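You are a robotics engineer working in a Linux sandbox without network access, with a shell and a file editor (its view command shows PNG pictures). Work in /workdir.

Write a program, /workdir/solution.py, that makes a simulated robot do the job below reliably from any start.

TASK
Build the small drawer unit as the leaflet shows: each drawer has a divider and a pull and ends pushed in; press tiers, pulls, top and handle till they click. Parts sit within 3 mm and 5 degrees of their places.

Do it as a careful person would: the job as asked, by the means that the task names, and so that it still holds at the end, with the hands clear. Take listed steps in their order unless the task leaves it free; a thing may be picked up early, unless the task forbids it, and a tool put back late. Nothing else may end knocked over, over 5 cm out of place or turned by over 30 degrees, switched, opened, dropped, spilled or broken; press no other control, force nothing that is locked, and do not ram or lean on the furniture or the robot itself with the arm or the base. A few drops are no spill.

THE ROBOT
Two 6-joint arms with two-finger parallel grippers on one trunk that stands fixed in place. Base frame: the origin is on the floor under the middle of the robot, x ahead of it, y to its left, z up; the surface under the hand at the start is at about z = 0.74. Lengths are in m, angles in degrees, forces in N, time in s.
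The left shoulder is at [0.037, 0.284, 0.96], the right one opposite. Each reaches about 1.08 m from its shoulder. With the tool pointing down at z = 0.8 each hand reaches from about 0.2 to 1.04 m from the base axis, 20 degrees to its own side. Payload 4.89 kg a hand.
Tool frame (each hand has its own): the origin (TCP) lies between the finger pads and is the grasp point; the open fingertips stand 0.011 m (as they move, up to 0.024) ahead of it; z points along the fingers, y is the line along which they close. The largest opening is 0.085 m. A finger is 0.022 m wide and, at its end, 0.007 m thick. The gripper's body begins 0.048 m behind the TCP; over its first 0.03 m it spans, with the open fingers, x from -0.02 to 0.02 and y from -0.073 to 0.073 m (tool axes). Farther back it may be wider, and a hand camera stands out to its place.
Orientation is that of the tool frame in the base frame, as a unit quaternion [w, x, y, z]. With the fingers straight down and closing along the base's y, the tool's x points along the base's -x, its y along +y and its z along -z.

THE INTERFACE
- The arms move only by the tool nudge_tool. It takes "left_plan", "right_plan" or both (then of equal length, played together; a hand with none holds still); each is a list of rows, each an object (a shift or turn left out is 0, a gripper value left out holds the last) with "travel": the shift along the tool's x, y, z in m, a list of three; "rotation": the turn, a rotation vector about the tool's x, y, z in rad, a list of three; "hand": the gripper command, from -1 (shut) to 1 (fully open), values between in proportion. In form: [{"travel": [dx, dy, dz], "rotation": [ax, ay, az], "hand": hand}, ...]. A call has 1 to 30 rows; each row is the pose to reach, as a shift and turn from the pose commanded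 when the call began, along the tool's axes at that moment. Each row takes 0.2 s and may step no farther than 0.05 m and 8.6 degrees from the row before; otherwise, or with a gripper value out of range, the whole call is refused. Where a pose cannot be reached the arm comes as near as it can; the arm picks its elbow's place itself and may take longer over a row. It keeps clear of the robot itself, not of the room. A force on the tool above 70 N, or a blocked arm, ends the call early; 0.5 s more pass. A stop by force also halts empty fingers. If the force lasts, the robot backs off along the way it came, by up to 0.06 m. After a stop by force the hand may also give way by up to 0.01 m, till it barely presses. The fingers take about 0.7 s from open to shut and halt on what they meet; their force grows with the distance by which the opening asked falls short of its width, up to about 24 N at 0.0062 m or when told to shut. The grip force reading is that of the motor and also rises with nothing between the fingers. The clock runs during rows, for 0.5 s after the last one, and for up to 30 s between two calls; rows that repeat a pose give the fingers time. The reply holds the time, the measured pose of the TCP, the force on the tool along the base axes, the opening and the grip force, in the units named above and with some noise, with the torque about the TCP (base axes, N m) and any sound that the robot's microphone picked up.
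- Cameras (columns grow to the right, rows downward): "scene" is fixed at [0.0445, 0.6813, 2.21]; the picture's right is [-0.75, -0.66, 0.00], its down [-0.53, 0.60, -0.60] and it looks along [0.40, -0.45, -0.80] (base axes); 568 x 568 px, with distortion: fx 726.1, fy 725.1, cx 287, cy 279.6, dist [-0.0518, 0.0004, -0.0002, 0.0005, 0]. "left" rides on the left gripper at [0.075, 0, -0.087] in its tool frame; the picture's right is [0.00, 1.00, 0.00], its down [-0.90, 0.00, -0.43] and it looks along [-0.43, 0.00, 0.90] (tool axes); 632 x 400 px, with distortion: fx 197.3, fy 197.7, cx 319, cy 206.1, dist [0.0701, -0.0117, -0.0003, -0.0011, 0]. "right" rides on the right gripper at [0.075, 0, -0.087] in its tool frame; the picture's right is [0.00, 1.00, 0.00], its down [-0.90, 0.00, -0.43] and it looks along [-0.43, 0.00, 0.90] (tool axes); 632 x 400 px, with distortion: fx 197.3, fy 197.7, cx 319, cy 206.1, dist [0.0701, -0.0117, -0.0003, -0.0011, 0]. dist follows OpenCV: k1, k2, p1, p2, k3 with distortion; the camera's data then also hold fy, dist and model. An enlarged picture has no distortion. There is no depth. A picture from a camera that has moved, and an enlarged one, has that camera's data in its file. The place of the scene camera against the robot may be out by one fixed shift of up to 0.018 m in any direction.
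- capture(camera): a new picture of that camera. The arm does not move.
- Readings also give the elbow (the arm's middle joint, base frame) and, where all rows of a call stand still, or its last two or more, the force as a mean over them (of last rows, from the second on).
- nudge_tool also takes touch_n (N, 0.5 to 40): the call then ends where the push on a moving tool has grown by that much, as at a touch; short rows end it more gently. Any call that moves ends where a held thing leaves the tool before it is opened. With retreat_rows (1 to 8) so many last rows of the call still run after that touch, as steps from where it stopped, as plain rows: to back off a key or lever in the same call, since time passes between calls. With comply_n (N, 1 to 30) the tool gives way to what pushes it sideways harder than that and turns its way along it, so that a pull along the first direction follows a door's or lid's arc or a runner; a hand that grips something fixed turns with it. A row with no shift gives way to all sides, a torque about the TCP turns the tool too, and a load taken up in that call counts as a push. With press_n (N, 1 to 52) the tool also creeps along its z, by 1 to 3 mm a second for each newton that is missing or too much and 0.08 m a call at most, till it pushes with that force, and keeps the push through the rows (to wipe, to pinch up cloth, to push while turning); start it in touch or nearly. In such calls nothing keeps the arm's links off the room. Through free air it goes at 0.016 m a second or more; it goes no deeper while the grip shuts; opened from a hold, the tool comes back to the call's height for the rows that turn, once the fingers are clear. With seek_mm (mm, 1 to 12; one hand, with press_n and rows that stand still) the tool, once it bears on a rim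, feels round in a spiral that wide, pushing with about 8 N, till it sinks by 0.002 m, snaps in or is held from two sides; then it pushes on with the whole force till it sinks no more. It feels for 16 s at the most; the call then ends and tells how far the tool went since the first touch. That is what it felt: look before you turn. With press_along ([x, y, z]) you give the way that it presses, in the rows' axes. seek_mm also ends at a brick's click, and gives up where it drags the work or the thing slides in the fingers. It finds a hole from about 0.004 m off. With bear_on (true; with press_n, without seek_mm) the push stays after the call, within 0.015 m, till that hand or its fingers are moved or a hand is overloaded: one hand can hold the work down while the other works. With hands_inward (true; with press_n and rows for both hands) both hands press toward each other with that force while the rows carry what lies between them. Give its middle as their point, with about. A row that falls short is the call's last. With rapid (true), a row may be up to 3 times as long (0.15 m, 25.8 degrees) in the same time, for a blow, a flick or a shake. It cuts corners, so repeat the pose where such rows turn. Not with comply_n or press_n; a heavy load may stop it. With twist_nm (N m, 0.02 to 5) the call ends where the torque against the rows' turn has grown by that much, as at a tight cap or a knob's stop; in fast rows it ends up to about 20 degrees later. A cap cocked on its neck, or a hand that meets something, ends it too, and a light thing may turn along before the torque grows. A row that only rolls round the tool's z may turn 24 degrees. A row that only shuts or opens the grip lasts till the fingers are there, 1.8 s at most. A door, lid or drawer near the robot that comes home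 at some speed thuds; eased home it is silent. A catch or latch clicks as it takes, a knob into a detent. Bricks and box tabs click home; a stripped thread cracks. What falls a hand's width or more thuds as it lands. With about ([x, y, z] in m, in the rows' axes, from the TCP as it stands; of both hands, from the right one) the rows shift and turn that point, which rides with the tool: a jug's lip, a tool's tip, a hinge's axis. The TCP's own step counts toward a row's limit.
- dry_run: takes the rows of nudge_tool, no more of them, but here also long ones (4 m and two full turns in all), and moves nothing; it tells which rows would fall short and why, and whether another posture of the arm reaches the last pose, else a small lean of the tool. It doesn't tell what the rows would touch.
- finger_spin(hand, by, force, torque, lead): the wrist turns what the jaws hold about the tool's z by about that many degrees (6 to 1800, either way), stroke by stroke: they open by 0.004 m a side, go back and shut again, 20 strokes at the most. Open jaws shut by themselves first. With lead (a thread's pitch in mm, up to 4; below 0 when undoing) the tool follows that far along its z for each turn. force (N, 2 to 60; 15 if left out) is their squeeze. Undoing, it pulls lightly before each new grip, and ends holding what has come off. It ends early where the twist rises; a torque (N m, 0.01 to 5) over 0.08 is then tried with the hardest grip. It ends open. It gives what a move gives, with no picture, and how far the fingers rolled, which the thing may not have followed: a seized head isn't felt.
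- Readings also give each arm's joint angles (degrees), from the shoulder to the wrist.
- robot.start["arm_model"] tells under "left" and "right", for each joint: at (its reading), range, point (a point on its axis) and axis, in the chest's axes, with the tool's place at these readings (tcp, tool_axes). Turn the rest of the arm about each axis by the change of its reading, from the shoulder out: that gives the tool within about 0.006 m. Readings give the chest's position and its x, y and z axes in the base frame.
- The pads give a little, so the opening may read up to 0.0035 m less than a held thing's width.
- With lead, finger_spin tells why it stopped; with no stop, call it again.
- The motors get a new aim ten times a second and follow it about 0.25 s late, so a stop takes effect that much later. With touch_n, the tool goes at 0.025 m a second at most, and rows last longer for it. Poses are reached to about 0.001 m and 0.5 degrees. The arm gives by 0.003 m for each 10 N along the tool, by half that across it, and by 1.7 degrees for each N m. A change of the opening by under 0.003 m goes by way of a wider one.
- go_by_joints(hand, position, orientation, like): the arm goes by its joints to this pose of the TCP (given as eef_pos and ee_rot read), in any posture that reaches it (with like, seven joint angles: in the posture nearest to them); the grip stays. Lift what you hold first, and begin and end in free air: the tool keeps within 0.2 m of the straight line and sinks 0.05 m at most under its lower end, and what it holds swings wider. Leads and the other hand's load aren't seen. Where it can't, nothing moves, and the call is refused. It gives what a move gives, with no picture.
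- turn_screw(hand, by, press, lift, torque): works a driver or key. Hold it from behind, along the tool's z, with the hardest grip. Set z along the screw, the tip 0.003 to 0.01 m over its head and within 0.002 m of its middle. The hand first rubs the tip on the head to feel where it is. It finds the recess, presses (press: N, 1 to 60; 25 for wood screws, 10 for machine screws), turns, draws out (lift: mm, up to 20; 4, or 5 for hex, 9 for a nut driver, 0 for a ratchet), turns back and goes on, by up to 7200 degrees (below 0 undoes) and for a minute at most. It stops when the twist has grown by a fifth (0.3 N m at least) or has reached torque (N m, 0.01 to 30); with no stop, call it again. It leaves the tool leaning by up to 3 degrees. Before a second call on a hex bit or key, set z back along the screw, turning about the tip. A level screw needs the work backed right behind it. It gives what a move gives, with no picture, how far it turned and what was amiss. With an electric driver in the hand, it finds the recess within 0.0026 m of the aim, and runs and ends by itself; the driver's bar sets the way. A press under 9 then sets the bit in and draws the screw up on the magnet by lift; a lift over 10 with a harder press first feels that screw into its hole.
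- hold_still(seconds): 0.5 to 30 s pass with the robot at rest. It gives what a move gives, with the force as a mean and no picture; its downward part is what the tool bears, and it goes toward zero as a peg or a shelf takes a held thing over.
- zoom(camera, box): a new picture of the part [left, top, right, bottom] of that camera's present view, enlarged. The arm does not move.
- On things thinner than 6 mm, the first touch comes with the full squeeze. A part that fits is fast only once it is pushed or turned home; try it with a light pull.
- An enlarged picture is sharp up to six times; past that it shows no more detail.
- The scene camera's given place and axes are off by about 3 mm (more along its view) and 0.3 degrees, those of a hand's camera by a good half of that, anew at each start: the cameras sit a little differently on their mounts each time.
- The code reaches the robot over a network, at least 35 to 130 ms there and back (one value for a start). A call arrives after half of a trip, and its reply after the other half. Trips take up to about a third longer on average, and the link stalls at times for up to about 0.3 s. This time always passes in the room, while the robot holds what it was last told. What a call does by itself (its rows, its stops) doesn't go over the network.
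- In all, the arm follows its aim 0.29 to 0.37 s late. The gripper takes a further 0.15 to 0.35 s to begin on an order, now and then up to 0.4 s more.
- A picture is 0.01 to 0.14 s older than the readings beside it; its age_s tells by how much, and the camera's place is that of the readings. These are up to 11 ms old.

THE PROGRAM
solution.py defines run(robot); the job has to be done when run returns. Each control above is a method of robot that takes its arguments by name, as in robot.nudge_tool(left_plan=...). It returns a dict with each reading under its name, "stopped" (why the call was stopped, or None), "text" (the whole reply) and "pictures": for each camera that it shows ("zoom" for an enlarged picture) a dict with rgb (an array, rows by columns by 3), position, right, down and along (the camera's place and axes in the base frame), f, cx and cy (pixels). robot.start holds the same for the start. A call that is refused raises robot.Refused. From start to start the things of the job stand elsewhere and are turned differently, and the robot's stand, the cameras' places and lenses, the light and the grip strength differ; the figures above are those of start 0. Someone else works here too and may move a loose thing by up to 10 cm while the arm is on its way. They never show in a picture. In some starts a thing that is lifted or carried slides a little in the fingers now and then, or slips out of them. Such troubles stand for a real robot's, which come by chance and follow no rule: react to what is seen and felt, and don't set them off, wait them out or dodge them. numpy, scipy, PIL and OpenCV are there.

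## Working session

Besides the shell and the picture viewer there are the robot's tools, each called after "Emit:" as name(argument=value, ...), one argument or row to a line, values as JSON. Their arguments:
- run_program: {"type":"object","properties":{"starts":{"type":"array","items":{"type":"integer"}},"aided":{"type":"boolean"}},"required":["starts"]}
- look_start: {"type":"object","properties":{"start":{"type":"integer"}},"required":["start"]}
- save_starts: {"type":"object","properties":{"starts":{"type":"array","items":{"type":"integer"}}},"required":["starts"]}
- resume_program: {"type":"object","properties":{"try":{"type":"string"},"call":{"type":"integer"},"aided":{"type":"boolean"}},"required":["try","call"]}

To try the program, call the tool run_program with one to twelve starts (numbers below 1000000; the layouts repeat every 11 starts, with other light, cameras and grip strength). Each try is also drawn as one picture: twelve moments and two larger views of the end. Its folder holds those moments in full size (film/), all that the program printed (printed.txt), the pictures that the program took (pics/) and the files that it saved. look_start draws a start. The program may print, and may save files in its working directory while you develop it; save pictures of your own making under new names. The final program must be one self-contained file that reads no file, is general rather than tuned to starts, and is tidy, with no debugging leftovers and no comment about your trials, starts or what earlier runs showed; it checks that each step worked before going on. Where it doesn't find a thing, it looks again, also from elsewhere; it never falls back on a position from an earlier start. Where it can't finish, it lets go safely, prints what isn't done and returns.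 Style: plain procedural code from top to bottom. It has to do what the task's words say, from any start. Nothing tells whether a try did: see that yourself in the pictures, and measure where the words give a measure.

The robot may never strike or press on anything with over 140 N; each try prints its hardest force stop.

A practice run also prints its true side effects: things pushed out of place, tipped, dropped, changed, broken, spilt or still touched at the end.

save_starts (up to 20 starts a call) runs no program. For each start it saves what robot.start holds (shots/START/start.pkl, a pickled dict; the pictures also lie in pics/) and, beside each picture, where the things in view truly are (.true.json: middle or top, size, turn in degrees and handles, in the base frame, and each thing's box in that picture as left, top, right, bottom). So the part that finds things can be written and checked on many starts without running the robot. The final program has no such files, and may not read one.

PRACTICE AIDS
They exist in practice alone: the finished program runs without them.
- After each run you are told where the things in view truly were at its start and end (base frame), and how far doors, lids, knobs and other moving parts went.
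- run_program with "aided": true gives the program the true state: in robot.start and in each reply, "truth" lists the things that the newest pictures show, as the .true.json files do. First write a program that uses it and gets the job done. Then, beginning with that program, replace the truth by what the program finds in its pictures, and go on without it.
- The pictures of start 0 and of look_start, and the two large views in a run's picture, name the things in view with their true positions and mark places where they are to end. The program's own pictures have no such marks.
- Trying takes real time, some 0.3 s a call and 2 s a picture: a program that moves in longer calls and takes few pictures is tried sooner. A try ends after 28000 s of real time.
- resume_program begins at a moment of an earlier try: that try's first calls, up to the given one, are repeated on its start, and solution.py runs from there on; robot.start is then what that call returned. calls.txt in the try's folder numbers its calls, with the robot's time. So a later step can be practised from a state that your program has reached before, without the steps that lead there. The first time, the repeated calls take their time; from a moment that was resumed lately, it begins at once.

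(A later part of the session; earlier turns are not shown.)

```bash
cd /workdir; ls; ls runs | tail -20; wc -l dev/*.py; python tmp/sum.py 027 | head -80
```

```text
dev
pics
runs
shots
solution.py
start0
tmp
025_start31
025_start32
025_start33
025_start34
025_start35
025_start36
025_start37
025_start38
026_start28
026_start29
026_start36
026_start38
027_start0
027_start1
027_start2
027_start3
027_start4
027_start6
027_start7
027_start8
    42 dev/base0.py
    11 dev/build.py
   123 dev/cad.py
   105 dev/dbg.py
    58 dev/e1.py
    17 dev/e2.py
    40 dev/e3.py
    21 dev/e4.py
    60 dev/e5.py
    58 dev/e6.py
    32 dev/e7.py
    37 dev/e8.py
    11 dev/fit1.py
    13 dev/fit2.py
     8 dev/full.py
    61 dev/off.py
    17 dev/ortho.py
   446 dev/p1_base.py
   401 dev/p2_see.py
   350 dev/p3_move.py
   261 dev/p4_find.py
   222 dev/p5_job.py
   381 dev/p6_build.py
    39 dev/slip.py
     4 dev/sub.py
  2818 total
## 027_start0 == end real 2660
@0 take_stock None n0   lost[]
@21 grey tier [yellow tier l t20 w3] n1 e0.56 c0.93  down[1035, 330]
@33 grey tier [grey tier r t0 w3] n1 e0.69 c0.72  down[740, -20]
@46 drawer [drawer 2 r t0 w2.4] n2 e0.51 c0.56  ok
@110 drawer [drawer 3 r t0 w2.4] n2 e0.53 c0.63  ok
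@128 pull [pull 1 r t0 w24] n0 e0.73 c0.96  !DROP pull 1 8 thud !Trouble: the right hand was stopped on its way: the held thing left the tool
@136 take_stock None n0 e0.66 c0.94  lost['pull 1']
@160 pull n0 e0.65 c0.92 
@175 pull [pull 1 r t55 w13.3] n14 e0.50 c0.73  SLID[-0.6, -0.1, 1.8, -0.43, -2.79, 0.18] SLID[0.6, 0.0, 2.3, -0.27, -6.42, 0.07] SLID[1.1, 0.0, 2.7, -0.25, -7.82, -0.02] SLID[1.6, 0.1, 3.1, -0.02, -9.69, 0.03] SLID[2.1, 0.0, 3.4, -0.14, -11.51, -0.27] !Trouble: the pull 1 does not go onto its seat
@242 take_stock None n0   lost[]
@258 pull n14 e0.56 c0.73  SLID[2.6, 0.0, 3.5, -0.3, -12.49, -0.24] SLID[3.6, 0.1, 4.3, -0.15, -16.31, -0.03] SLID[4.1, 0.0, 4.2, -0.3, -17.52, 0.01] SLID[5.9, -0.2, 6.0, -0.8, -23.21, 0.42] SLID[6.2, -0.1, 6.5, -0.61, -25.13, -0.18] SLID[7.0, -0.2, 7.4, -1.02, -27.89, 0.09] SLID[6.7, -0.2, 7.4, -0.93, -27.43, 0.28] !Trouble: the pull 1 does not go onto its seat
@319 take_stock None n1 e0.75 c0.91  lost['pull 1']
@348 pull [pull 1 r t0 w24] n0 e0.68 c0.78 
@364 pull n1 e0.67 c0.86  down[780, -165]
@403 yellow tier [yellow tier l t20 w3] n1 e0.57 c0.73  off[0.0, -0.4, 1.2, 0.1, -0.02, 0.05] PRESS snap ok
@426 drawer [drawer 1 r t0 w2.4] n0 e0.81 c1.00  !DROP drawer 1 14 !Trouble: the right hand was stopped on its way: the held thing left the tool
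@435 take_stock None n0 e0.68 c0.97  lost['drawer 1']
@471 drawer [drawer 1 r t6 w2.4] n2 e0.22 c0.41  off[1.8, -0.0, 1.9, 0.53, -0.85, -0.3]
@488 pull [pull 3 r t25 w24] n0 e0.73 c0.94  !DROP pull 3 0 !Trouble: the right hand was stopped on its way: the held thing left the tool
@496 take_stock None n0 e0.69 c0.92  lost['pull 3']
@519 pull [pull 3 r t20 w24] n1 e0.50 c0.77  snap ok
@551 top tray [top tray l t0 w3] n0 e0.83 c0.95  !DROP top tray 0 !Trouble: the left hand was stopped on its way: the held thing left the tool
@559 take_stock None n0 e0.71 c0.93  lost['top tray']
@600 handle [handle l t5 w71.4] n1 e0.67 c0.79  SLID[0.5, 0.1, -1.5, 0.28, -2.15, 0.05] snap off[0.1, 0.1, 1.7, 0.63, 0.71, 0.39] out[2.0, 1.0, 0.3]
@600 push_in ('drawer 1', [0.3, -3.0, 3.0, 0.0, 0.0, 0. n0  
@600 push_in ('drawer 2', [0.0, -2.0, 3.0, 0.0, 0.0, 0. n0 e0.66 c0.77  out[0.3, 0.9, 0.8] !Done.
## 027_start1 == end real 2275
@0 take_stock None n0   lost[]
@21 grey tier [yellow tier l t15 w3] n1 e0.76 c0.94  down[1035, 360]
@35 grey tier [grey tier r t5 w3] n1 e0.69 c0.81  down[740, -20]
@47 drawer [drawer 2 r t0 w2.4] n2 e0.54 c0.51  ok
@80 divider [divider 2 l t0 w2.9] n0 e0.82 c0.86  !DROP divider 2 7 !Trouble: the left hand was stopped on its way: the held thing left the tool
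@89 take_stock None n0 e0.82 c0.61  lost['divider 2']
@112 divider [divider 2 r t1 w30] n1 e0.62 c0.68 
@141 purple tier [purple tier l t0 w3] n1 e0.54 c0.51  off[-0.4, -0.2, 1.4, -0.03, -0.15, 0.03] PRESS snap ok
@163 drawer [drawer 3 r t0 w2.4] n2 e0.60 c0.58  ok
@199 divider [divider 1 l t0 w2.9] n0 e0.82 c0.87  !DROP divider 1 0 !Trouble: the left hand was stopped on its way: the held thing left the tool
@208 take_stock None n0 e0.79 c0.75  lost['divider 1']
@231 divider [divider 3 l t0 w2.9] n0 e0.90 c0.86  !DROP divider 3 0 !Trouble: the left hand was stopped on its way: the held thing left the tool
@239 take_stock None n0 e0.72 c0.89  lost['divider 3']
@296 drawer [drawer 1 r t0 w2.4] n1 e0.78 c0.95  down[750, -225]
@310 drawer [drawer 1 r t0 w2.4] n2 e0.60 c0.64  ok
@327 pull [pull 3 r t15 w24] n4 e0.51 c0.78  snap ok
@355 divider [divider 1 l t2 w30] n1 e0.74 c0.70  !Trouble: the fingers did not close on the divider 1
@361 take_stock None n0   lost[]
@376 divider [divider 1 l t2 w30] n1 e0.76 c0.68  !Trouble: the fingers did not close on the divider 1
@382 take_stock None n0 e0.72 c0.73  lost['divider 1']
@406 divider [divider 1 l t1 w30] n1 e0.68 c0.73 
@436 top tray [top tray l t0 w3] n1 e0.75 c0.53  off[-0.3, 0.1, 2.0, 0.07, 0.02, -0.08] PRESS snap ok
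@460 handle [handle l t10 w71.4] n1 e0.70 c0.70  snap ok out[1.9, 1.0, 1.6]
@460 push_in ('drawer 1', [0.1, -2.9, 3.0, 0.0, 0.0, -0 n0  
@460 push_in ('drawer 2', [0.1, -2.0, 3.0, 0.0, 0.0, 0. n0  
@460 push_in ('drawer 3', [-0.2, -2.6, 3.0, 0.0, 0.0, - n0 e0.70 c0.75  out[0.6, 0.8, 0.8] !Done.
## 027_start2 == end real 3313
@0 take_stock None n0   lost[]
@21 grey tier [grey tier r t0 w3] n1 e0.72 c0.74  down[790, -40]
@33 drawer [drawer 3 r t0 w2.4] n2 e0.58 c0.67  ok
@51 pull [pull 3 r t0 w24] n0 e0.65 c0.95  !DROP pull 3 16 !Trouble: the right hand was stopped on its way: the held thing left the tool
@59 take_stock None n0 e0.72 c0.76  lost['pull 3']
@82 pull n0 e0.66 c0.67 
@97 pull [pull 3 r t1 w24] n0 e0.70 c0.77 
@114 pull n1 e0.67 c0.88  down[780, -180]
@121 pull [pull 3 r t0 w24] n1 e0.67 c0.74  snap off[0.1, 0.3, 1.3, 0.23, -0.4, -0.24]
@138 divider [divider 1 l t0 w2.9] n0 e0.87 c0.84  !DROP divider 1 7 !Trouble: the left hand was stopped on its way: the held thing left the tool
@147 take_stock None n0   lost[]
@162 divider n6 e0.31 c0.42  SLID[15.1, 0.1, -1.2, 0.39, 1.96, -0.3] SLID[16.5, -0.0, 0.3, -0.01, -0.05, -0.02] SLID[19.2, 0.1, -1.6, 0.23, -5.06, 0.03] !Trouble: the divider 1 is not seen in the fingers
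@190 take_stock None n1 e0.75 c0.68  lost['divider 1']
@234 purple tier [purple tier l t0 w3] n1 e0.57 c0.72  off[-0.1, 0.1, 1.5, 0.02, 0.52, -0.17] PRESS snap ok
@256 drawer [drawer 1 r t0 w2.4] n2 e0.61 c0.65  ok
@274 pull [pull 1 r t0 w24] n0 e0.67 c0.86  !DROP pull 1 6 thud !Trouble: the right hand was stopped on its way: the held thing left the tool
@282 take_stock None n0 e0.71 c0.92  lost['pull 1']
@305 pull n0 e0.64 c0.95 
@322 pull n0 e0.65 c0.92 
@337 pull n0 e0.66 c0.91 
@352 pull n0 e0.64 c0.94 
@367 pull n0 e0.72 c0.91 
@382 pull n0 e0.65 c0.87 
@396 pull [drawer 2 r t0 w2.4] n1 e0.70 c0.98  down[840, -300] !SKIP ('pull', 'drawer 1') ['pull 1']
@409 divider [divider 3 l t0 w2.9] n0 e0.86 c0.82  !DROP divider 3 8 !Trouble: the left hand was stopped on its way: the held thing left the toolTraceback (most recent call last):
  File "/workdir/tmp/sum.py", line 27, in <module>
    if '-a' in sys.argv or not plain: print(c['t'],'n%d'%c['n'],'e%.2f c%.2f'%(min(c['e'])[0],min(v for _,v in c['e'])) if c['e'] else '',c['x'])
                                      ~~~~~^^^^^^^^^^^^^^^^^^^^^^^^^^^^^^^^^^^^^^^^^^^^^^^^^^^^^^^^^^^^^^^^^^^^^^^^^^^^^^^^^^^^^^^^^^^^^^^^^^^^^^
BrokenPipeError: [Errno 32] Broken pipe
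```

```bash
cd /workdir; cat dev/p1_base.py dev/p2_see.py
```

```text
"""Builds the small drawer unit of the leaflet.

The parts are found by matching their edges in the hand cameras' pictures. The
grey tier is set where both arms reach it, and the other parts follow in the
leaflet's order. Poses are 4 x 4 matrices in the base frame; a part's own frame
lies at the middle of its underside, with its front toward -y.
"""
import collections
import functools
import itertools

import cv2
import numpy as np
from scipy import ndimage
from scipy.optimize import least_squares
from scipy.spatial.transform import Rotation

MM = 0.001
HANDS = ("left", "right")
SIDE = {"left": 1.0, "right": -1.0}
OTHER = {"left": "right", "right": "left"}
UP = np.array([0.0, 0.0, 1.0])
DOWN = np.diag([-1.0, 1.0, -1.0])
FULL_OPENING = 0.085
AREA = (0.54, 1.24, -0.66, 0.54)
LEAST_SPARE = 0.004
MAP_STEP = 0.005
MAP_HEIGHT = 0.27
SYMMETRIC = ("divider", "tray", "handle")
TWO_FACED = ("tier", "drawer", "rack")
STEADY = ("tier", "drawer", "tray", "pull")
CAMERA_AT = np.array([0.075, 0.0, -0.087])
CAMERA_AXES = np.array([[0, 1, 0], [-0.9026, 0, -0.4305], [-0.4305, 0, 0.9026]]).T

world = {}


# ---------------------------------------------------------------- geometry

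def turn(axis, degrees):
    return Rotation.from_rotvec(np.radians(degrees) * np.asarray(axis, float)).as_matrix()


def pose(position=(0, 0, 0), axes=np.eye(3)):
    result = np.eye(4)
    result[:3, :3] = axes
    result[:3, 3] = position
    return result


def upright(x, y, z, yaw):
    return pose((x, y, z), turn(UP, yaw))


def shifted(frame, shift):
    return pose(shift) @ frame


def inverse(frame):
    return pose(-frame[:3, :3].T @ frame[:3, 3], frame[:3, :3].T)


def carry(frame, points):
    return np.asarray(points) @ frame[:3, :3].T + frame[:3, 3]


def screw(step):
    """The pose that a shift and a rotation vector, six numbers in all, lead to."""
    return pose(step[:3], Rotation.from_rotvec(step[3:]).as_matrix())


def unscrew(frame):
    return np.r_[frame[:3, 3], Rotation.from_matrix(frame[:3, :3]).as_rotvec()]


def yaw_of(frame):
    return np.degrees(np.arctan2(frame[1, 0] - frame[0, 1], frame[0, 0] + frame[1, 1]))


def lean_of(tools):
    """How far one or many tools point away from straight down, in degrees."""
    return np.degrees(np.arccos(np.clip(-tools[..., 2, 2], -1, 1)))


def spun(frame, centre, axis, degrees):
    return pose(centre, turn(axis, degrees)) @ pose(-np.asarray(centre)) @ frame


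def wrapped(degrees):
    return (degrees + 180) % 360 - 180


def apart(first, second):
    """The distance and the angle in degrees between two poses."""
    step = unscrew(inverse(first) @ second)
    return np.linalg.norm(step[:3]), np.degrees(np.linalg.norm(step[3:]))


def between(first, second, share):
    return first @ screw(share * unscrew(inverse(first) @ second))


def box_distance(points, boxes):
    """The distance of each point from the nearest box, below zero inside one."""
    out = np.maximum(boxes[None, :, 0::2] - points[:, None], points[:, None] - boxes[None, :, 1::2])
    return (np.linalg.norm(np.maximum(out, 0), axis=2) + np.minimum(out.max(2), 0)).min(1)


def box_edges(box):
    edges = []
    for axis in range(3):
        for a in (0, 1):
            for b in (0, 1):
                end = np.zeros((2, 3))
                end[:, axis] = box[2 * axis:2 * axis + 2]
                end[:, (axis + 1) % 3] = box[2 * ((axis + 1) % 3) + a]
                end[:, (axis + 2) % 3] = box[2 * ((axis + 2) % 3) + b]
                edges.append(end)
    return edges


def box_skin(boxes, step):
    """Points all over the faces of the boxes."""
    points = []
    for box in boxes:
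        ticks = [np.linspace(low, high, int((high - low) / step) + 2) for low, high in box.reshape(3, 2)]
        grid = np.stack(np.meshgrid(*ticks, indexing="ij"), -1).reshape(-1, 3)
        points.append(grid[((grid == box[0::2]) | (grid == box[1::2])).any(1)])
    return np.vstack(points)


# ------------------------------------------------------ shapes of the parts

def mirrored(boxes, axis):
    twins = np.array(boxes, float)
    twins[:, [2 * axis, 2 * axis + 1]] = -twins[:, [2 * axis + 1, 2 * axis]]
    return [tuple(box) for box in boxes] + [tuple(box) for box in twins]


def arc(x, y, z, radius, start=0, end=360):
    angles = np.radians(np.arange(start, end + 1, 22.5))
    points = np.c_[x + radius * np.cos(angles), y + radius * np.sin(angles), z + 0 * angles]
    return list(zip(points[:-1], points[1:]))


def make_shape(boxes, cores=(), lines=(), rods=(), step=2.0, keep=None):
    """Edge samples of a part, from measures in mm.

    boxes show their creases, cores only hide things, lines are further edges,
    and rods (start, end, radius) are cylinders with an outline.
    """
    solid = np.array(list(boxes) + list(cores), float)
    edges = [(edge, 0, True) for box in boxes for edge in box_edges(box)]
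    edges += [(np.array(line, float), 0, False) for line in lines]
    edges += [(np.array([start, end], float), side * radius, False) for start, end, radius in rods for side in (-1, 1)]
    samples = []
    for (start, end), radius, crease in edges:
        length = np.linalg.norm(end - start)
        count = max(1, round(length / step))
        points = start + (end - start) * ((np.arange(count) + 0.5) / count)[:, None]
        along = (end - start) / length
        if crease:
            u, v = np.roll(along, 1), np.roll(along, 2)
            filled = sum(box_distance(points + 0.02 * (a * u + b * v), solid) < 0 for a in (-1, 1) for b in (-1, 1))
            points = points[filled % 2 == 1]
        samples += [np.r_[point, along, radius] for point in points if keep is None or keep(point)]
    shuffled = np.random.default_rng(0).permutation
    samples = shuffled(np.unique(np.round(samples, 4), axis=0))
    low, high = solid[:, 0::2].min(0) * MM, solid[:, 1::2].max(0) * MM
    return {"points": samples[:, :3] * MM, "along": samples[:, 3:6], "radius": samples[:, 6] * MM,
            "boxes": solid * MM, "skin": box_skin(solid * MM, 0.011), "probes": shuffled(box_skin(solid * MM, 0.004))[:70],
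            "low": low, "high": high, "middle": (low + high) / 2, "corners": box_skin(np.c_[low, high].reshape(1, 6), 1.0)}


def make_shapes():
    pegs = [(x, y) for x in (-52, 52) for y in (-59, 59)]
    tier = make_shape(
        [(-46, 46, -65, 62, 0, 3), (-46, 46, 62, 65, 0, 44)]
        + mirrored([(46, 49, -53, 53, 0, 44)] + mirrored([(46, 58, 53, 65, 0, 44)], 1), 0),
        cores=[(x - 2, x + 2, y - 2, y + 2, 44, 50) for x, y in pegs],
        rods=[((x, y, 44), (x, y, 48), 2.9) for x, y in pegs])
    drawer = make_shape(
        [(-45, 45, -63, 63, 0, 2.4), (-42.6, 42.6, 60.6, 63, 2.4, 36), (-42.6, 42.6, -63, -60.6, 2.4, 26)]
        + mirrored([(42.6, 45, -63, 63, 2.4, 36), (12.3, 42.6, -63, -60.6, 26, 36),
                    (38.6, 42.6, 7.9, 10.3, 2.4, 35), (38.6, 42.6, 13.9, 16.3, 2.4, 35)], 0),
        keep=lambda point: abs(point[2] - 2.4) > 0.1)
    flanges = [(-15.9, 15.9, *span) for span in ((3.6, 4.8, 0, 18), (4.8, 6.1, 3, 18), (9.5, 10.8, 3, 18), (10.8, 12, 0, 18))]
    pull = make_shape(
        flanges + [(-11.9, 11.9, 6.1, 9.5, 8, 18)],
        cores=[(-6.3, 6.3, -7, 3.6, 0, 17.4), (-4.4, 4.4, -10.6, -7, 0, 17.4)],
        lines=[line for z in (0, 17.5) for line in
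               [((-6.9, 3.6, z), (-6.5, -6.5, z)), ((6.9, 3.6, z), (6.5, -6.5, z)), ((-1, -12, z), (1, -12, z))]
               + arc(-1, -6.5, z, 5.5, 180, 270) + arc(1, -6.5, z, 5.5, 270, 360)]
        + [((-11.9, y, 18), (11.9, y, 18)) for y in (6.1, 9.5)],
        rods=[((x, -6.5, 0.5), (x, -6.5, 17), 5.5) for x in (-1, 1)], step=0.8,
        keep=lambda point: not (4 < point[1] < 11 and 0.1 < point[2] < 3.1))
    divider = make_shape([(-41.8, 41.8, -1.45, 1.45, 0, 30)], step=1.2)
    tray = make_shape(
        [(-46, 46, -62, 62, 0, 3)] + mirrored([(-46, 46, 62, 65, 0, 16)], 1)
        + mirrored([(46, 49, -53, 53, 0, 16)] + mirrored([(46, 58, 53, 65, 0, 16)], 1), 0),
        cores=mirrored([(24, 36, -2.4, 2.4, 3, 13), (27.6, 32.4, -6, 6, 3, 13), (25.5, 34.5, -4.5, 4.5, 3, 13)], 0),
        lines=[line for x in (-30, 30) for radius in (6.55, 2.85) for line in arc(x, 0, 13.2, radius)],
        rods=[((x, 0, 4), (x, 0, 13), 6.5) for x in (-30, 30)])
    posts = [(x, low, high, radius) for x in (-30, 30) for low, high, radius in ((9, 31.4, 5.5), (0, 9, 2.5))]
    bar = [np.array(corner) for corner in itertools.product((-34, 34), (-3.3, 3.3), (33.4, 38.7))]
    handle = make_shape(
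        [], cores=[(-36, 36, -3.3, 3.3, 33.4, 38.7), (-34, 34, -5.3, 5.3, 33.4, 38.7), (-34, 34, -3.3, 3.3, 31.4, 40.7)]
        + [(x - a * radius, x + a * radius, -b * radius, b * radius, low, high + 2)
           for x, low, high, radius in posts for a, b in ((0.88, 0.42), (0.42, 0.88))],
        lines=[line for x, low, _, radius in posts for line in arc(x, 0, low, radius)],
        rods=[((x, 0, low), (x, 0, high), radius) for x, low, high, radius in posts]
        + [(a, b, 2) for a, b in itertools.combinations(bar, 2) if (a != b).sum() == 1], step=1.2)
    rack = make_shape([(-40, 40, -20, 130, 0, 16)])
    return {"tier": tier, "drawer": drawer, "pull": pull, "divider": divider, "tray": tray, "handle": handle, "rack": rack}


SHAPES = make_shapes()


def widened(shape, border):
    return shape["corners"] + border * np.sign(shape["corners"] - shape["middle"])


def tip_ahead(opening):
    """How far the fingertips stand ahead of the TCP."""
    return 0.0243 + 0.057 * (np.cos(np.arcsin(opening / 0.114 - 0.096)) - 1)


def gripper_boxes(opening):
    half, tip = opening / 2 / MM, tip_ahead(opening) / MM
    fingers = [(-8, 8, half, half + 7, tip - 5, tip), (-11, 11, half, half + 7, tip - 38, tip - 5),
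               (-8, 8, half + 7, half + 14, tip - 40, tip - 7), (-16, 16, half, half + 15, tip - 56, tip - 39),
               (-14, 14, half + 15, half + 32, tip - 56, tip - 45),
               (-20, 20, half / 2, 48 + half * 0.6, -66, tip - 56)]
    body = [(-20, 20, -64 - half / 4, 64 + half / 4, -100, -66), (-22, 22, -32, 32, -66, -48), (-40, 40, -42, 42, -150, -70),
            (-66, -40, -22, 22, -135, -85), (60, 104, -22, 22, -128, -84)]
    return np.array(mirrored(fingers, 1) + body, float) * MM


# ------------------------------------------------------ what rests on what

def new_part(name, kind, colour):
    """A part of the job.

    It is placed once it belongs to the unit, fast once it has clicked onto its
    base, and astray from when it has fallen till it is picked up again.
    """
    part = {"name": name, "kind": kind, "colour": colour, "shape": SHAPES[kind],
            "pose": None, "last": None, "base": None, "placed": False, "fast": False, "astray": False}
    world["parts"].append(part)
    return part


def named(name):
    return next(part for part in world["parts"] if part["name"] == name)


def mounted_on(base):
    return [part for part in world["parts"] if part["base"] is base]


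def holder_of(part):
    return next((hand for hand in HANDS if world["held"][hand] is part), None)


def centre_of(part):
    return carry(part["pose"], part["shape"]["middle"])


def put(part, place):
    """Notes where a part is, or None if that isn't known; what rests on it goes along."""
    part["pose"] = place
    for rider in mounted_on(part):
        put(rider, None if place is None else place @ rider["seat"])


def lose(part):
    part.update(last=part["pose"], base=None, taken_at=part["taken_at"] if holder_of(part) else centre_of(part))
    put(part, None)


def mount(part, base, seat):
    part.update(base=base, seat=seat)
    put(part, None if base["pose"] is None else base["pose"] @ seat)


def with_riders(part, place, only_fast=False):
    """Copies of a part and of what rests on it, as they would stand with the part at that place."""
    return [dict(part, pose=place)] + [copy for rider in mounted_on(part) if rider["fast"] or not only_fast
                                       for copy in with_riders(rider, place @ rider["seat"], only_fast)]


def others_than(*parts):
    return [other for other in world["parts"] if other["pose"] is not None
            and all(other["name"] != part["name"] for part in parts if part is not None)]


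# ---------------------------------------------------------------- the arms

def measure_arm(model, chest):
    """Link lengths of an arm, from the robot's own description."""
    point, axis = np.array(model["point"]), np.array(model["axis"])
    normal = axis[1]
    wrist = point[5] + axis[5] * ((point[6] - point[5]) @ axis[5])

    def length(vector):
        return np.linalg.norm(vector - normal * (vector @ normal))

    return {"base": np.r_[point[0, :2], point[1, 2]] + chest, "aside": (wrist - point[0]) @ normal,
            "upper": length(point[3] - point[1]), "fore": length(point[4] - point[3]),
            "link": length(wrist - point[4]), "hand": np.linalg.norm(wrist - model["tcp"])}


def posture(hand, tool):
    """The reach left over at one or many tool poses, the wrist's roll in degrees, and the arm's joints."""
    arm = world["arms"][hand]
    wrist = tool[..., :3, 3] - arm["hand"] * tool[..., :3, 2]
    x, y = wrist[..., 0] - arm["base"][0], wrist[..., 1] - arm["base"][1]
    azimuth = np.arctan2(y, x) - np.arcsin(arm["aside"] / np.maximum(np.hypot(x, y), 0.2))
    normal = np.stack([-np.sin(azimuth), np.cos(azimuth), 0 * azimuth], -1)
    link = np.cross(tool[..., :3, 2], normal)
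    link /= np.linalg.norm(link, axis=-1, keepdims=True)
    knuckle = wrist - arm["link"] * link
    span = knuckle - arm["aside"] * normal - arm["base"]
    stretch = np.linalg.norm(span, axis=-1, keepdims=True)
    roll = np.degrees(np.arctan2((link * tool[..., :3, 1]).sum(-1), -(link * tool[..., :3, 0]).sum(-1)))
    forward = np.minimum(arm["upper"], (stretch ** 2 + arm["upper"] ** 2 - arm["fore"] ** 2) / (2 * stretch))
    elbow = arm["base"] + (span * forward + np.cross(span, normal) * np.sqrt(arm["upper"] ** 2 - forward ** 2)) / stretch
    joints = [elbow, arm["base"] + span, knuckle, wrist, wrist + 0.1 * tool[..., :3, 2]]
    return arm["upper"] + arm["fore"] - stretch[..., 0], roll, joints


def tool_at(hand):
    w, x, y, z = world["reply"][hand + "_ee_rot"]
    return pose(world["reply"][hand + "_eef_pos"], Rotation.from_quat([x, y, z, w]).as_matrix())


def opening_of(hand):
    return float(np.clip(world["reply"][hand + "_opening"], 0, FULL_OPENING))


def force_on(hand):
    reply = world["reply"]
    return np.array(reply.get(hand + "_mean force", reply[hand + "_force"]))


def listen(reply):
    sounds = reply["text"].partition("heard:")[2].partition("\n")[0]
    world["clicks"] += ("snap" in sounds or "click" in sounds) - ("pop" in sounds)


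def note(reply):
    world["reply"] = reply
    for hand, part in world["held"].items():
        if part is not None:
            part["pose"] = tool_at(hand) @ part["grip"]
    listen(reply)


def play(paths, opening=None, **options):
    """Takes each hand through its list of poses, one a row. Returns why it stopped early, or None.
< truncated lines 362-579 >
...de in (-1.5, 0, 1.5))
    slope = np.linalg.norm(values[:, 2:] - values[:, :-2], axis=2) / 3
    before, here, after = slope[:, :-2], slope[:, 1:-1], slope[:, 2:]
    strength = ((here > before) & (here >= after)) * here ** 3 / (here ** 3 + 0.075 ** 3)
    return strength, steps[2:-2] + np.clip(0.5 * (before - after) / (before - 2 * here + after - 1e-9), -0.5, 0.5)


def search_weights(slopes, strength, weights, spread):
    """Draws samples, ever closer together, for the move that lays most edge points on edges."""
    reach = strength.shape[1] // 2
    mean, root = np.zeros(len(weights)), spread * np.eye(len(weights))
    for _ in range(6):
        blur = max(0.8, 0.22 * np.sqrt(((slopes @ root) ** 2).sum(1).mean()))
        smooth = np.minimum(ndimage.gaussian_filter1d(strength, blur, axis=1) * 2.5 * blur, 1)
        smooth[:, [0, -1]] = smooth.mean(1, keepdims=True)
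        tries = mean + world["rng"].standard_normal((300, len(weights))) @ root.T
        columns = np.clip(tries @ slopes.T + reach + 0.5, 0, 2 * reach).astype(int)
        score = smooth[np.arange(len(slopes)), columns].mean(1) - 0.003 * ((weights + tries) ** 2).sum(1)
        best = tries[np.argsort(-score)[:24]]
        mean = best[:12].mean(0)
        root = np.linalg.cholesky(np.atleast_2d(np.cov(best.T)) + 0.08 * root @ root.T)
    return weights + mean


def settle_weights(slopes, strength, places, weights):
    """Least squares on the nearest edges. Returns the weights, and each point's edge and agreement."""
    step, rows = np.zeros(len(weights)), np.arange(len(slopes))
    for width in (2.0, 1.5, 1.2, 1.0, 0.8, 0.8):
        pull = strength * np.exp(-0.5 * ((places - (slopes @ step)[:, None]) / width) ** 2)
        nearest = pull.argmax(1)
        trust = 0.25 * pull[rows, nearest, None] * slopes
        step = np.linalg.solve(trust.T @ slopes + np.eye(len(weights)), trust.T @ places[rows, nearest] - weights)
    return weights + step, places[rows, nearest], pull[rows, nearest]


def colour_share(parts, move, pictures):
    found = []
    for picture in pictures:
        for part in parts:
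            points = carry(move @ part["pose"], part["shape"]["skin"])
            points = points[in_view(points, picture, parts, move)]
            if len(points):
                mask = cv2.dilate(colour_mask(picture, part["colour"]), np.ones((3, 3), np.uint8))
                found += list(sample(mask, pixels(picture, points)[None])[0])
    return float(np.mean(found)) if found else 0.0


def fit(parts, pictures, frame, spread, rough=False):
    """Moves the parts as one, by about spread (mm and degrees along frame's axes), onto their edges.

    Each picture may slide a little as well, since no camera's place is known exactly.
    Returns the move, the share of edge points that were met, by how many these
    outweigh the rest, the share of the right colour, and the pairs of points
    and pixels for each picture.
    """
    modes = np.diag(np.r_[np.array(spread[:3]) * MM, np.radians(spread[3:])])[:, np.flatnonzero(spread)]
    weights, slides = np.zeros(modes.shape[1]), np.zeros((len(pictures), 2))
    plays = [picture["f"] * (0.25 * MM / apart(camera_of(picture), frame)[0] + 0.0012) for picture in pictures]

    def move_by(values):
        return frame @ screw(modes @ values) @ inverse(frame)

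    for search, stride in ((1.0, 5), (0, 3)) if rough else ((1.0, 3), (0.2, 2), (0, 1), (0, 1)):
        move = move_by(weights)
        nudges = [move_by(weights + 0.01 * unit) @ inverse(move) for unit in np.eye(len(weights))]
        seen, slopes = [], []
        for index, picture in enumerate(pictures):
            points, spots, across = edge_samples(parts, move, picture, stride)
            if len(points) > 3:
                seen.append((picture, points, spots + plays[index] * slides[index], across))
                slopes.append(np.c_[np.array([100 * ((pixels(picture, carry(nudge, points)) - spots) * across).sum(1) for nudge in nudges]).T,
                                    np.kron(np.eye(len(pictures))[index], plays[index] * across)])
        if sum(len(each[1]) for each in seen) * stride < 40:
            return {"move": np.eye(4), "edges": 0.0, "gain": 0.0, "colour": 0.0, "quality": 0.0, "pairs": []}
        slopes = np.vstack(slopes)
        reach = int(min(90, 5 + 2.6 * search * np.sqrt((slopes ** 2).sum(1).mean())))
        peaks = [edge_peaks(picture, spots, across, reach) for picture, _, spots, across in seen]
        strength, places = (np.vstack(each) for each in zip(*peaks))
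        if search:
            weights = search_weights(slopes[:, :len(weights)], strength, weights, search)
        else:
            values, found, agreement = settle_weights(slopes, strength, places, np.r_[weights, slides.ravel()])
            weights, slides = values[:len(weights)], values[len(weights):].reshape(-1, 2)
    ends = np.cumsum([len(each[1]) for each in seen])[:-1]
    pairs = [(picture, carry(inverse(move), points)[met], (spots + offsets[:, None] * across)[met], across[met])
             for (picture, points, spots, across), offsets, met
             in zip(seen, np.split(found, ends), np.split(agreement > 0.35, ends))]
    move = move_by(weights)
    edges, colour = float(agreement.mean()), colour_share(parts, move, pictures)
    return {"move": move, "edges": edges, "gain": (edges - 0.25) * stride * len(agreement), "colour": colour,
            "quality": edges * colour ** 2, "pairs": pairs}


def fit_standing(parts, pictures, shift, swing, rough=False):
    """A fit of parts that can only have slid and turned on what they stand on. The cameras may misjudge the height."""
    frame = upright(*centre_of(parts[0]), yaw_of(parts[0]["pose"]))
    result = fit(parts, pictures, frame, (*np.broadcast_to(shift, 2), 0 if rough else 0.4, 0, 0, swing), rough)
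    result["move"][2, 3] = 0
    return result


def is_sound(result, least=0.42):
    return result["edges"] > least and result["colour"] > 0.35


def follow(part, pictures):
    """Follows a standing part, and first its base, to where the pictures show it. Returns whether they do."""
    while part["fast"]:
        part = part["base"]
    if part["base"] is not None:
        follow(part["base"], pictures)
    running = part["kind"] == "drawer" and part["placed"]
    near, far = (((0.4, 1.5), 0.2), ((0.4, 8), 0.2)) if running else ((1.5, 1.2), (7, 6))
    group = with_riders(part, part["base"]["pose"] @ pose(part["seat"][:3, 3] * (0, 1, 1)) if running else part["pose"], True)
    result = fit_standing(group, pictures, *near)
    if result["edges"] < 0.52:
        wider = fit_standing(group, pictures, *far)
        result = wider if wider["edges"] > result["edges"] + 0.04 else result
    if not is_sound(result, 0.3 if running else 0.42):
        return False
    put(part, result["move"] @ group[0]["pose"])
    if part["base"] is not None:
        part["seat"] = inverse(part["base"]["pose"]) @ part["pose"]
    return True


# ------------------------------------------------------------ finding parts

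def colour_map(pictures, colour, height, step):
    """How surely each place on a level above the table shows a colour."""
    ground = table_grid(step, height)
    total, count = 0, 0
    for picture in pictures:
        spots = pixels(picture, ground)
        inside = in_frame(picture, spots)
        total, count = total + inside * sample(colour_mask(picture, colour), spots), count + inside
    return (total / np.maximum(count, 1)).astype(np.float32) ** 2


def map_value(field, points, *levels):
    """What a map of the table, one cell each MAP_STEP, holds under the points."""
    cells = np.round((points[..., :2] - (AREA[0], AREA[2])) / MAP_STEP).astype(int)
    return field[(np.clip(cells[..., 0], 0, field.shape[0] - 1), np.clip(cells[..., 1], 0, field.shape[1] - 1), *levels)]


def table_margin(points):
    return map_value(world["margin"], points)


def outline_table(pictures):
    """Maps how far each place lies inside the table's edges."""
    bare = (colour_map(pictures, "table", 0, MAP_STEP) > 0.2).astype(np.uint8)
    top = np.zeros_like(bare)
    cv2.fillConvexPoly(top, cv2.convexHull(cv2.findNonZero(cv2.morphologyEx(bare, cv2.MORPH_OPEN, np.ones((5, 5))))), 1)
    world["margin"] = MAP_STEP * (ndimage.distance_transform_edt(top) - ndimage.distance_transform_edt(1 - top))


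def map_obstacles(pictures):
    """Maps the room left around all that is neither table nor part, level by level."""
    masks = []
    for picture in pictures:
        mask = colour_mask(picture, "table")
        for part in others_than(*world["held"].values()):
            corners = carry(part["pose"], widened(part["shape"], 0.004))
            cv2.fillConvexPoly(mask, cv2.convexHull(np.round(pixels(picture, corners)).astype(np.int32)), 1.0)
        masks.append(cv2.erode(cv2.morphologyEx(cv2.medianBlur(mask, 5), cv2.MORPH_OPEN, np.ones((9, 9))), np.ones((3, 3))))
    filled, levels = world["margin"] > 0.012, []
    for height in np.arange(0, MAP_HEIGHT, MAP_STEP):
        ground = table_grid(MAP_STEP, height)
        for picture, mask in zip(pictures, masks):
            spots = pixels(picture, ground)
            filled = filled & ~(in_frame(picture, spots) & (sample(mask, spots) > 0.5))
        filled = ndimage.binary_opening(filled, np.ones((2, 2)))
        levels.append(filled)
    world["room"] = MAP_STEP * ndimage.distance_transform_edt(~np.dstack(levels)).astype(np.float32)


def proposals(part, pictures, level, near, count):
    """Upright poses on a level, within a circle, at which the part's widest section covers its colour best."""
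    step = 0.002 if part["kind"] in ("pull", "divider", "handle") else 0.004
    rest = pose(level * UP - part["shape"]["middle"] * (1, 1, 0))
    ticks = np.arange(-0.1, 0.1001, step) if step > 0.003 else np.arange(-0.056, 0.0561, step)
    plane = np.stack(np.meshgrid(ticks, ticks, [0.0], indexing="ij"), -1).reshape(-1, 3)
    heights = carry(rest, part["shape"]["boxes"].reshape(-1, 3, 2).mean(2))[:, 2]
    sections = [box_distance(carry(inverse(rest), plane + z * UP), part["shape"]["boxes"]) < step / 2 for z in heights]
    widest = int(np.argmax(np.sum(sections, axis=1)))
    section = sections[widest].reshape(len(ticks), -1).astype(np.float32)
    ring = cv2.dilate(section, np.ones((7, 7), np.uint8)) - cv2.dilate(section, np.ones((3, 3), np.uint8))
    kernel = section / section.sum() - 0.5 * ring / ring.sum()
    colours = colour_map(pictures, part["colour"], heights[widest] - world["table"], step)
    ground = table_grid(step, 0)
    allowed = np.linalg.norm(ground[..., :2] - near[0][:2], axis=2) < near[1]
    colours *= table_margin(ground) > -0.01
    allowed &= table_margin(ground) > 0
    for other in others_than(part):
        if other["kind"] != "rack" and not holder_of(other):
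            corners = (carry(other["pose"], other["shape"]["corners"])[:, 1::-1] - ground[0, 0, 1::-1]) / step
            cv2.fillConvexPoly(colours, cv2.convexHull(np.round(corners).astype(np.int32)), 0.0)
    yaws = np.arange(0, 180 if part["kind"] in SYMMETRIC else 360, 10)
    pivot = (len(ticks) // 2,) * 2
    scores = np.array([allowed * cv2.filter2D(colours, -1, cv2.warpAffine(
        kernel, cv2.getRotationMatrix2D(pivot, float(yaw), 1), kernel.shape), borderType=cv2.BORDER_CONSTANT) for yaw in yaws])
    found = []
    while len(found) < count and scores.max() > 0.3:
        k, i, j = np.unravel_index(scores.argmax(), scores.shape)
        found.append(upright(*ground[i, j, :2], 0, yaws[k]) @ rest)
        scores[np.arange(k - 3, k + 4) % len(yaws), max(0, i - 8):i + 9, max(0, j - 8):j + 9] = 0
    return found


def best_pose(part, pictures, poses):
    """Of the given poses, each fitted, the one that suits the pictures best, and its quality."""
    def fitted(place, shift, swing, rough):
        result = fit_standing(with_riders(part, place), pictures, shift, swing, rough)
        return result["move"] @ place, result["quality"]

    if not poses:
        return None, 0.0
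    swing = 15 if part["kind"] == "pull" else 6
    ranked = sorted((fitted(place, 5, swing, True) for place in poses), key=lambda each: -each[1])
    best = max((fitted(place, 2, 3, False) for place, _ in ranked[:3]), key=lambda each: each[1])
    if part["kind"] not in TWO_FACED or part["placed"]:
        return best
    centre = carry(best[0], part["shape"]["middle"])
    return max((fitted(spun(best[0], centre, UP, yaw), 1.5, 1.5, False) for yaw in (0, 180)), key=lambda each: each[1])


def look(hand, parts, border=0.012):
    """An enlarged picture of the parts, where they are thought to be."""
    lens, tool = world["lens"][hand], tool_at(hand)
    corners = np.vstack([carry(part["pose"], widened(part["shape"], border)) for part in parts])
    seen = carry(inverse(tool @ pose(CAMERA_AT, CAMERA_AXES)), corners)
    spots = seen[:, :2] / np.maximum(seen[:, 2:], 0.02) * lens["f"] + (lens["cx"], lens["cy"])
    whole = np.array(lens["rgb"].shape[1::-1])
    low, high = np.clip(spots.min(0), 0, whole), np.clip(spots.max(0), 0, whole)
    size = whole * np.clip(((high - low) / whole).max(), 0.2, 1)
    corner = np.clip((low + high - size) / 2, 0, whole - size)
    return snap(hand, np.r_[corner, corner + size])


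def calibrate(pictures, shift):
    """Finds how the cameras really sit on the hands, and the table's height, from parts seen from many sides."""
    parts = [part for part in world["parts"] if part["kind"] in ("tier", "drawer", "tray") and part["pose"] is not None]
    units = np.r_[[2 * MM] * 3, [np.radians(0.2)] * 3]

    def moves(values):
        world["mount"] = {hand: units * values[6 * k:6 * k + 6] for k, hand in enumerate(HANDS)}
        return [pose(centre_of(part) + MM * np.r_[x, y, values[12]], turn(UP, yaw)) @ pose(-centre_of(part))
                for part, (x, y, yaw) in zip(parts, values[13:].reshape(-1, 3))]

    def misfit(values, pairs):
        tried = moves(values)
        return np.concatenate([values[:12], 0.1 * values[12:]] + [
            ((pixels(picture, carry(tried[index], points[::3])) - spots[::3]) * across[::3]).sum(1)
            for index, (picture, points, spots, across) in pairs])

    pairs = []
    for index, part in enumerate(parts):
        for picture in pictures:
            result = fit_standing([part], [picture], shift, shift / 3)
            if result["edges"] > 0.4 and len(result["pairs"][0][1]) > 150:
                pairs.append((index, result["pairs"][0]))
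    guess = np.r_[world["mount"]["left"] / units, world["mount"]["right"] / units, np.zeros(1 + 3 * len(parts))]
    values = least_squares(misfit, guess, loss="soft_l1", f_scale=0.4, max_nfev=12, args=(pairs,)).x
    for part, move in zip(parts, moves(values)):
        part["pose"] = move @ part["pose"]
    for part in others_than(*parts):
        part["pose"] = shifted(part["pose"], values[12] * MM * UP)
    world["table"] += values[12] * MM
```

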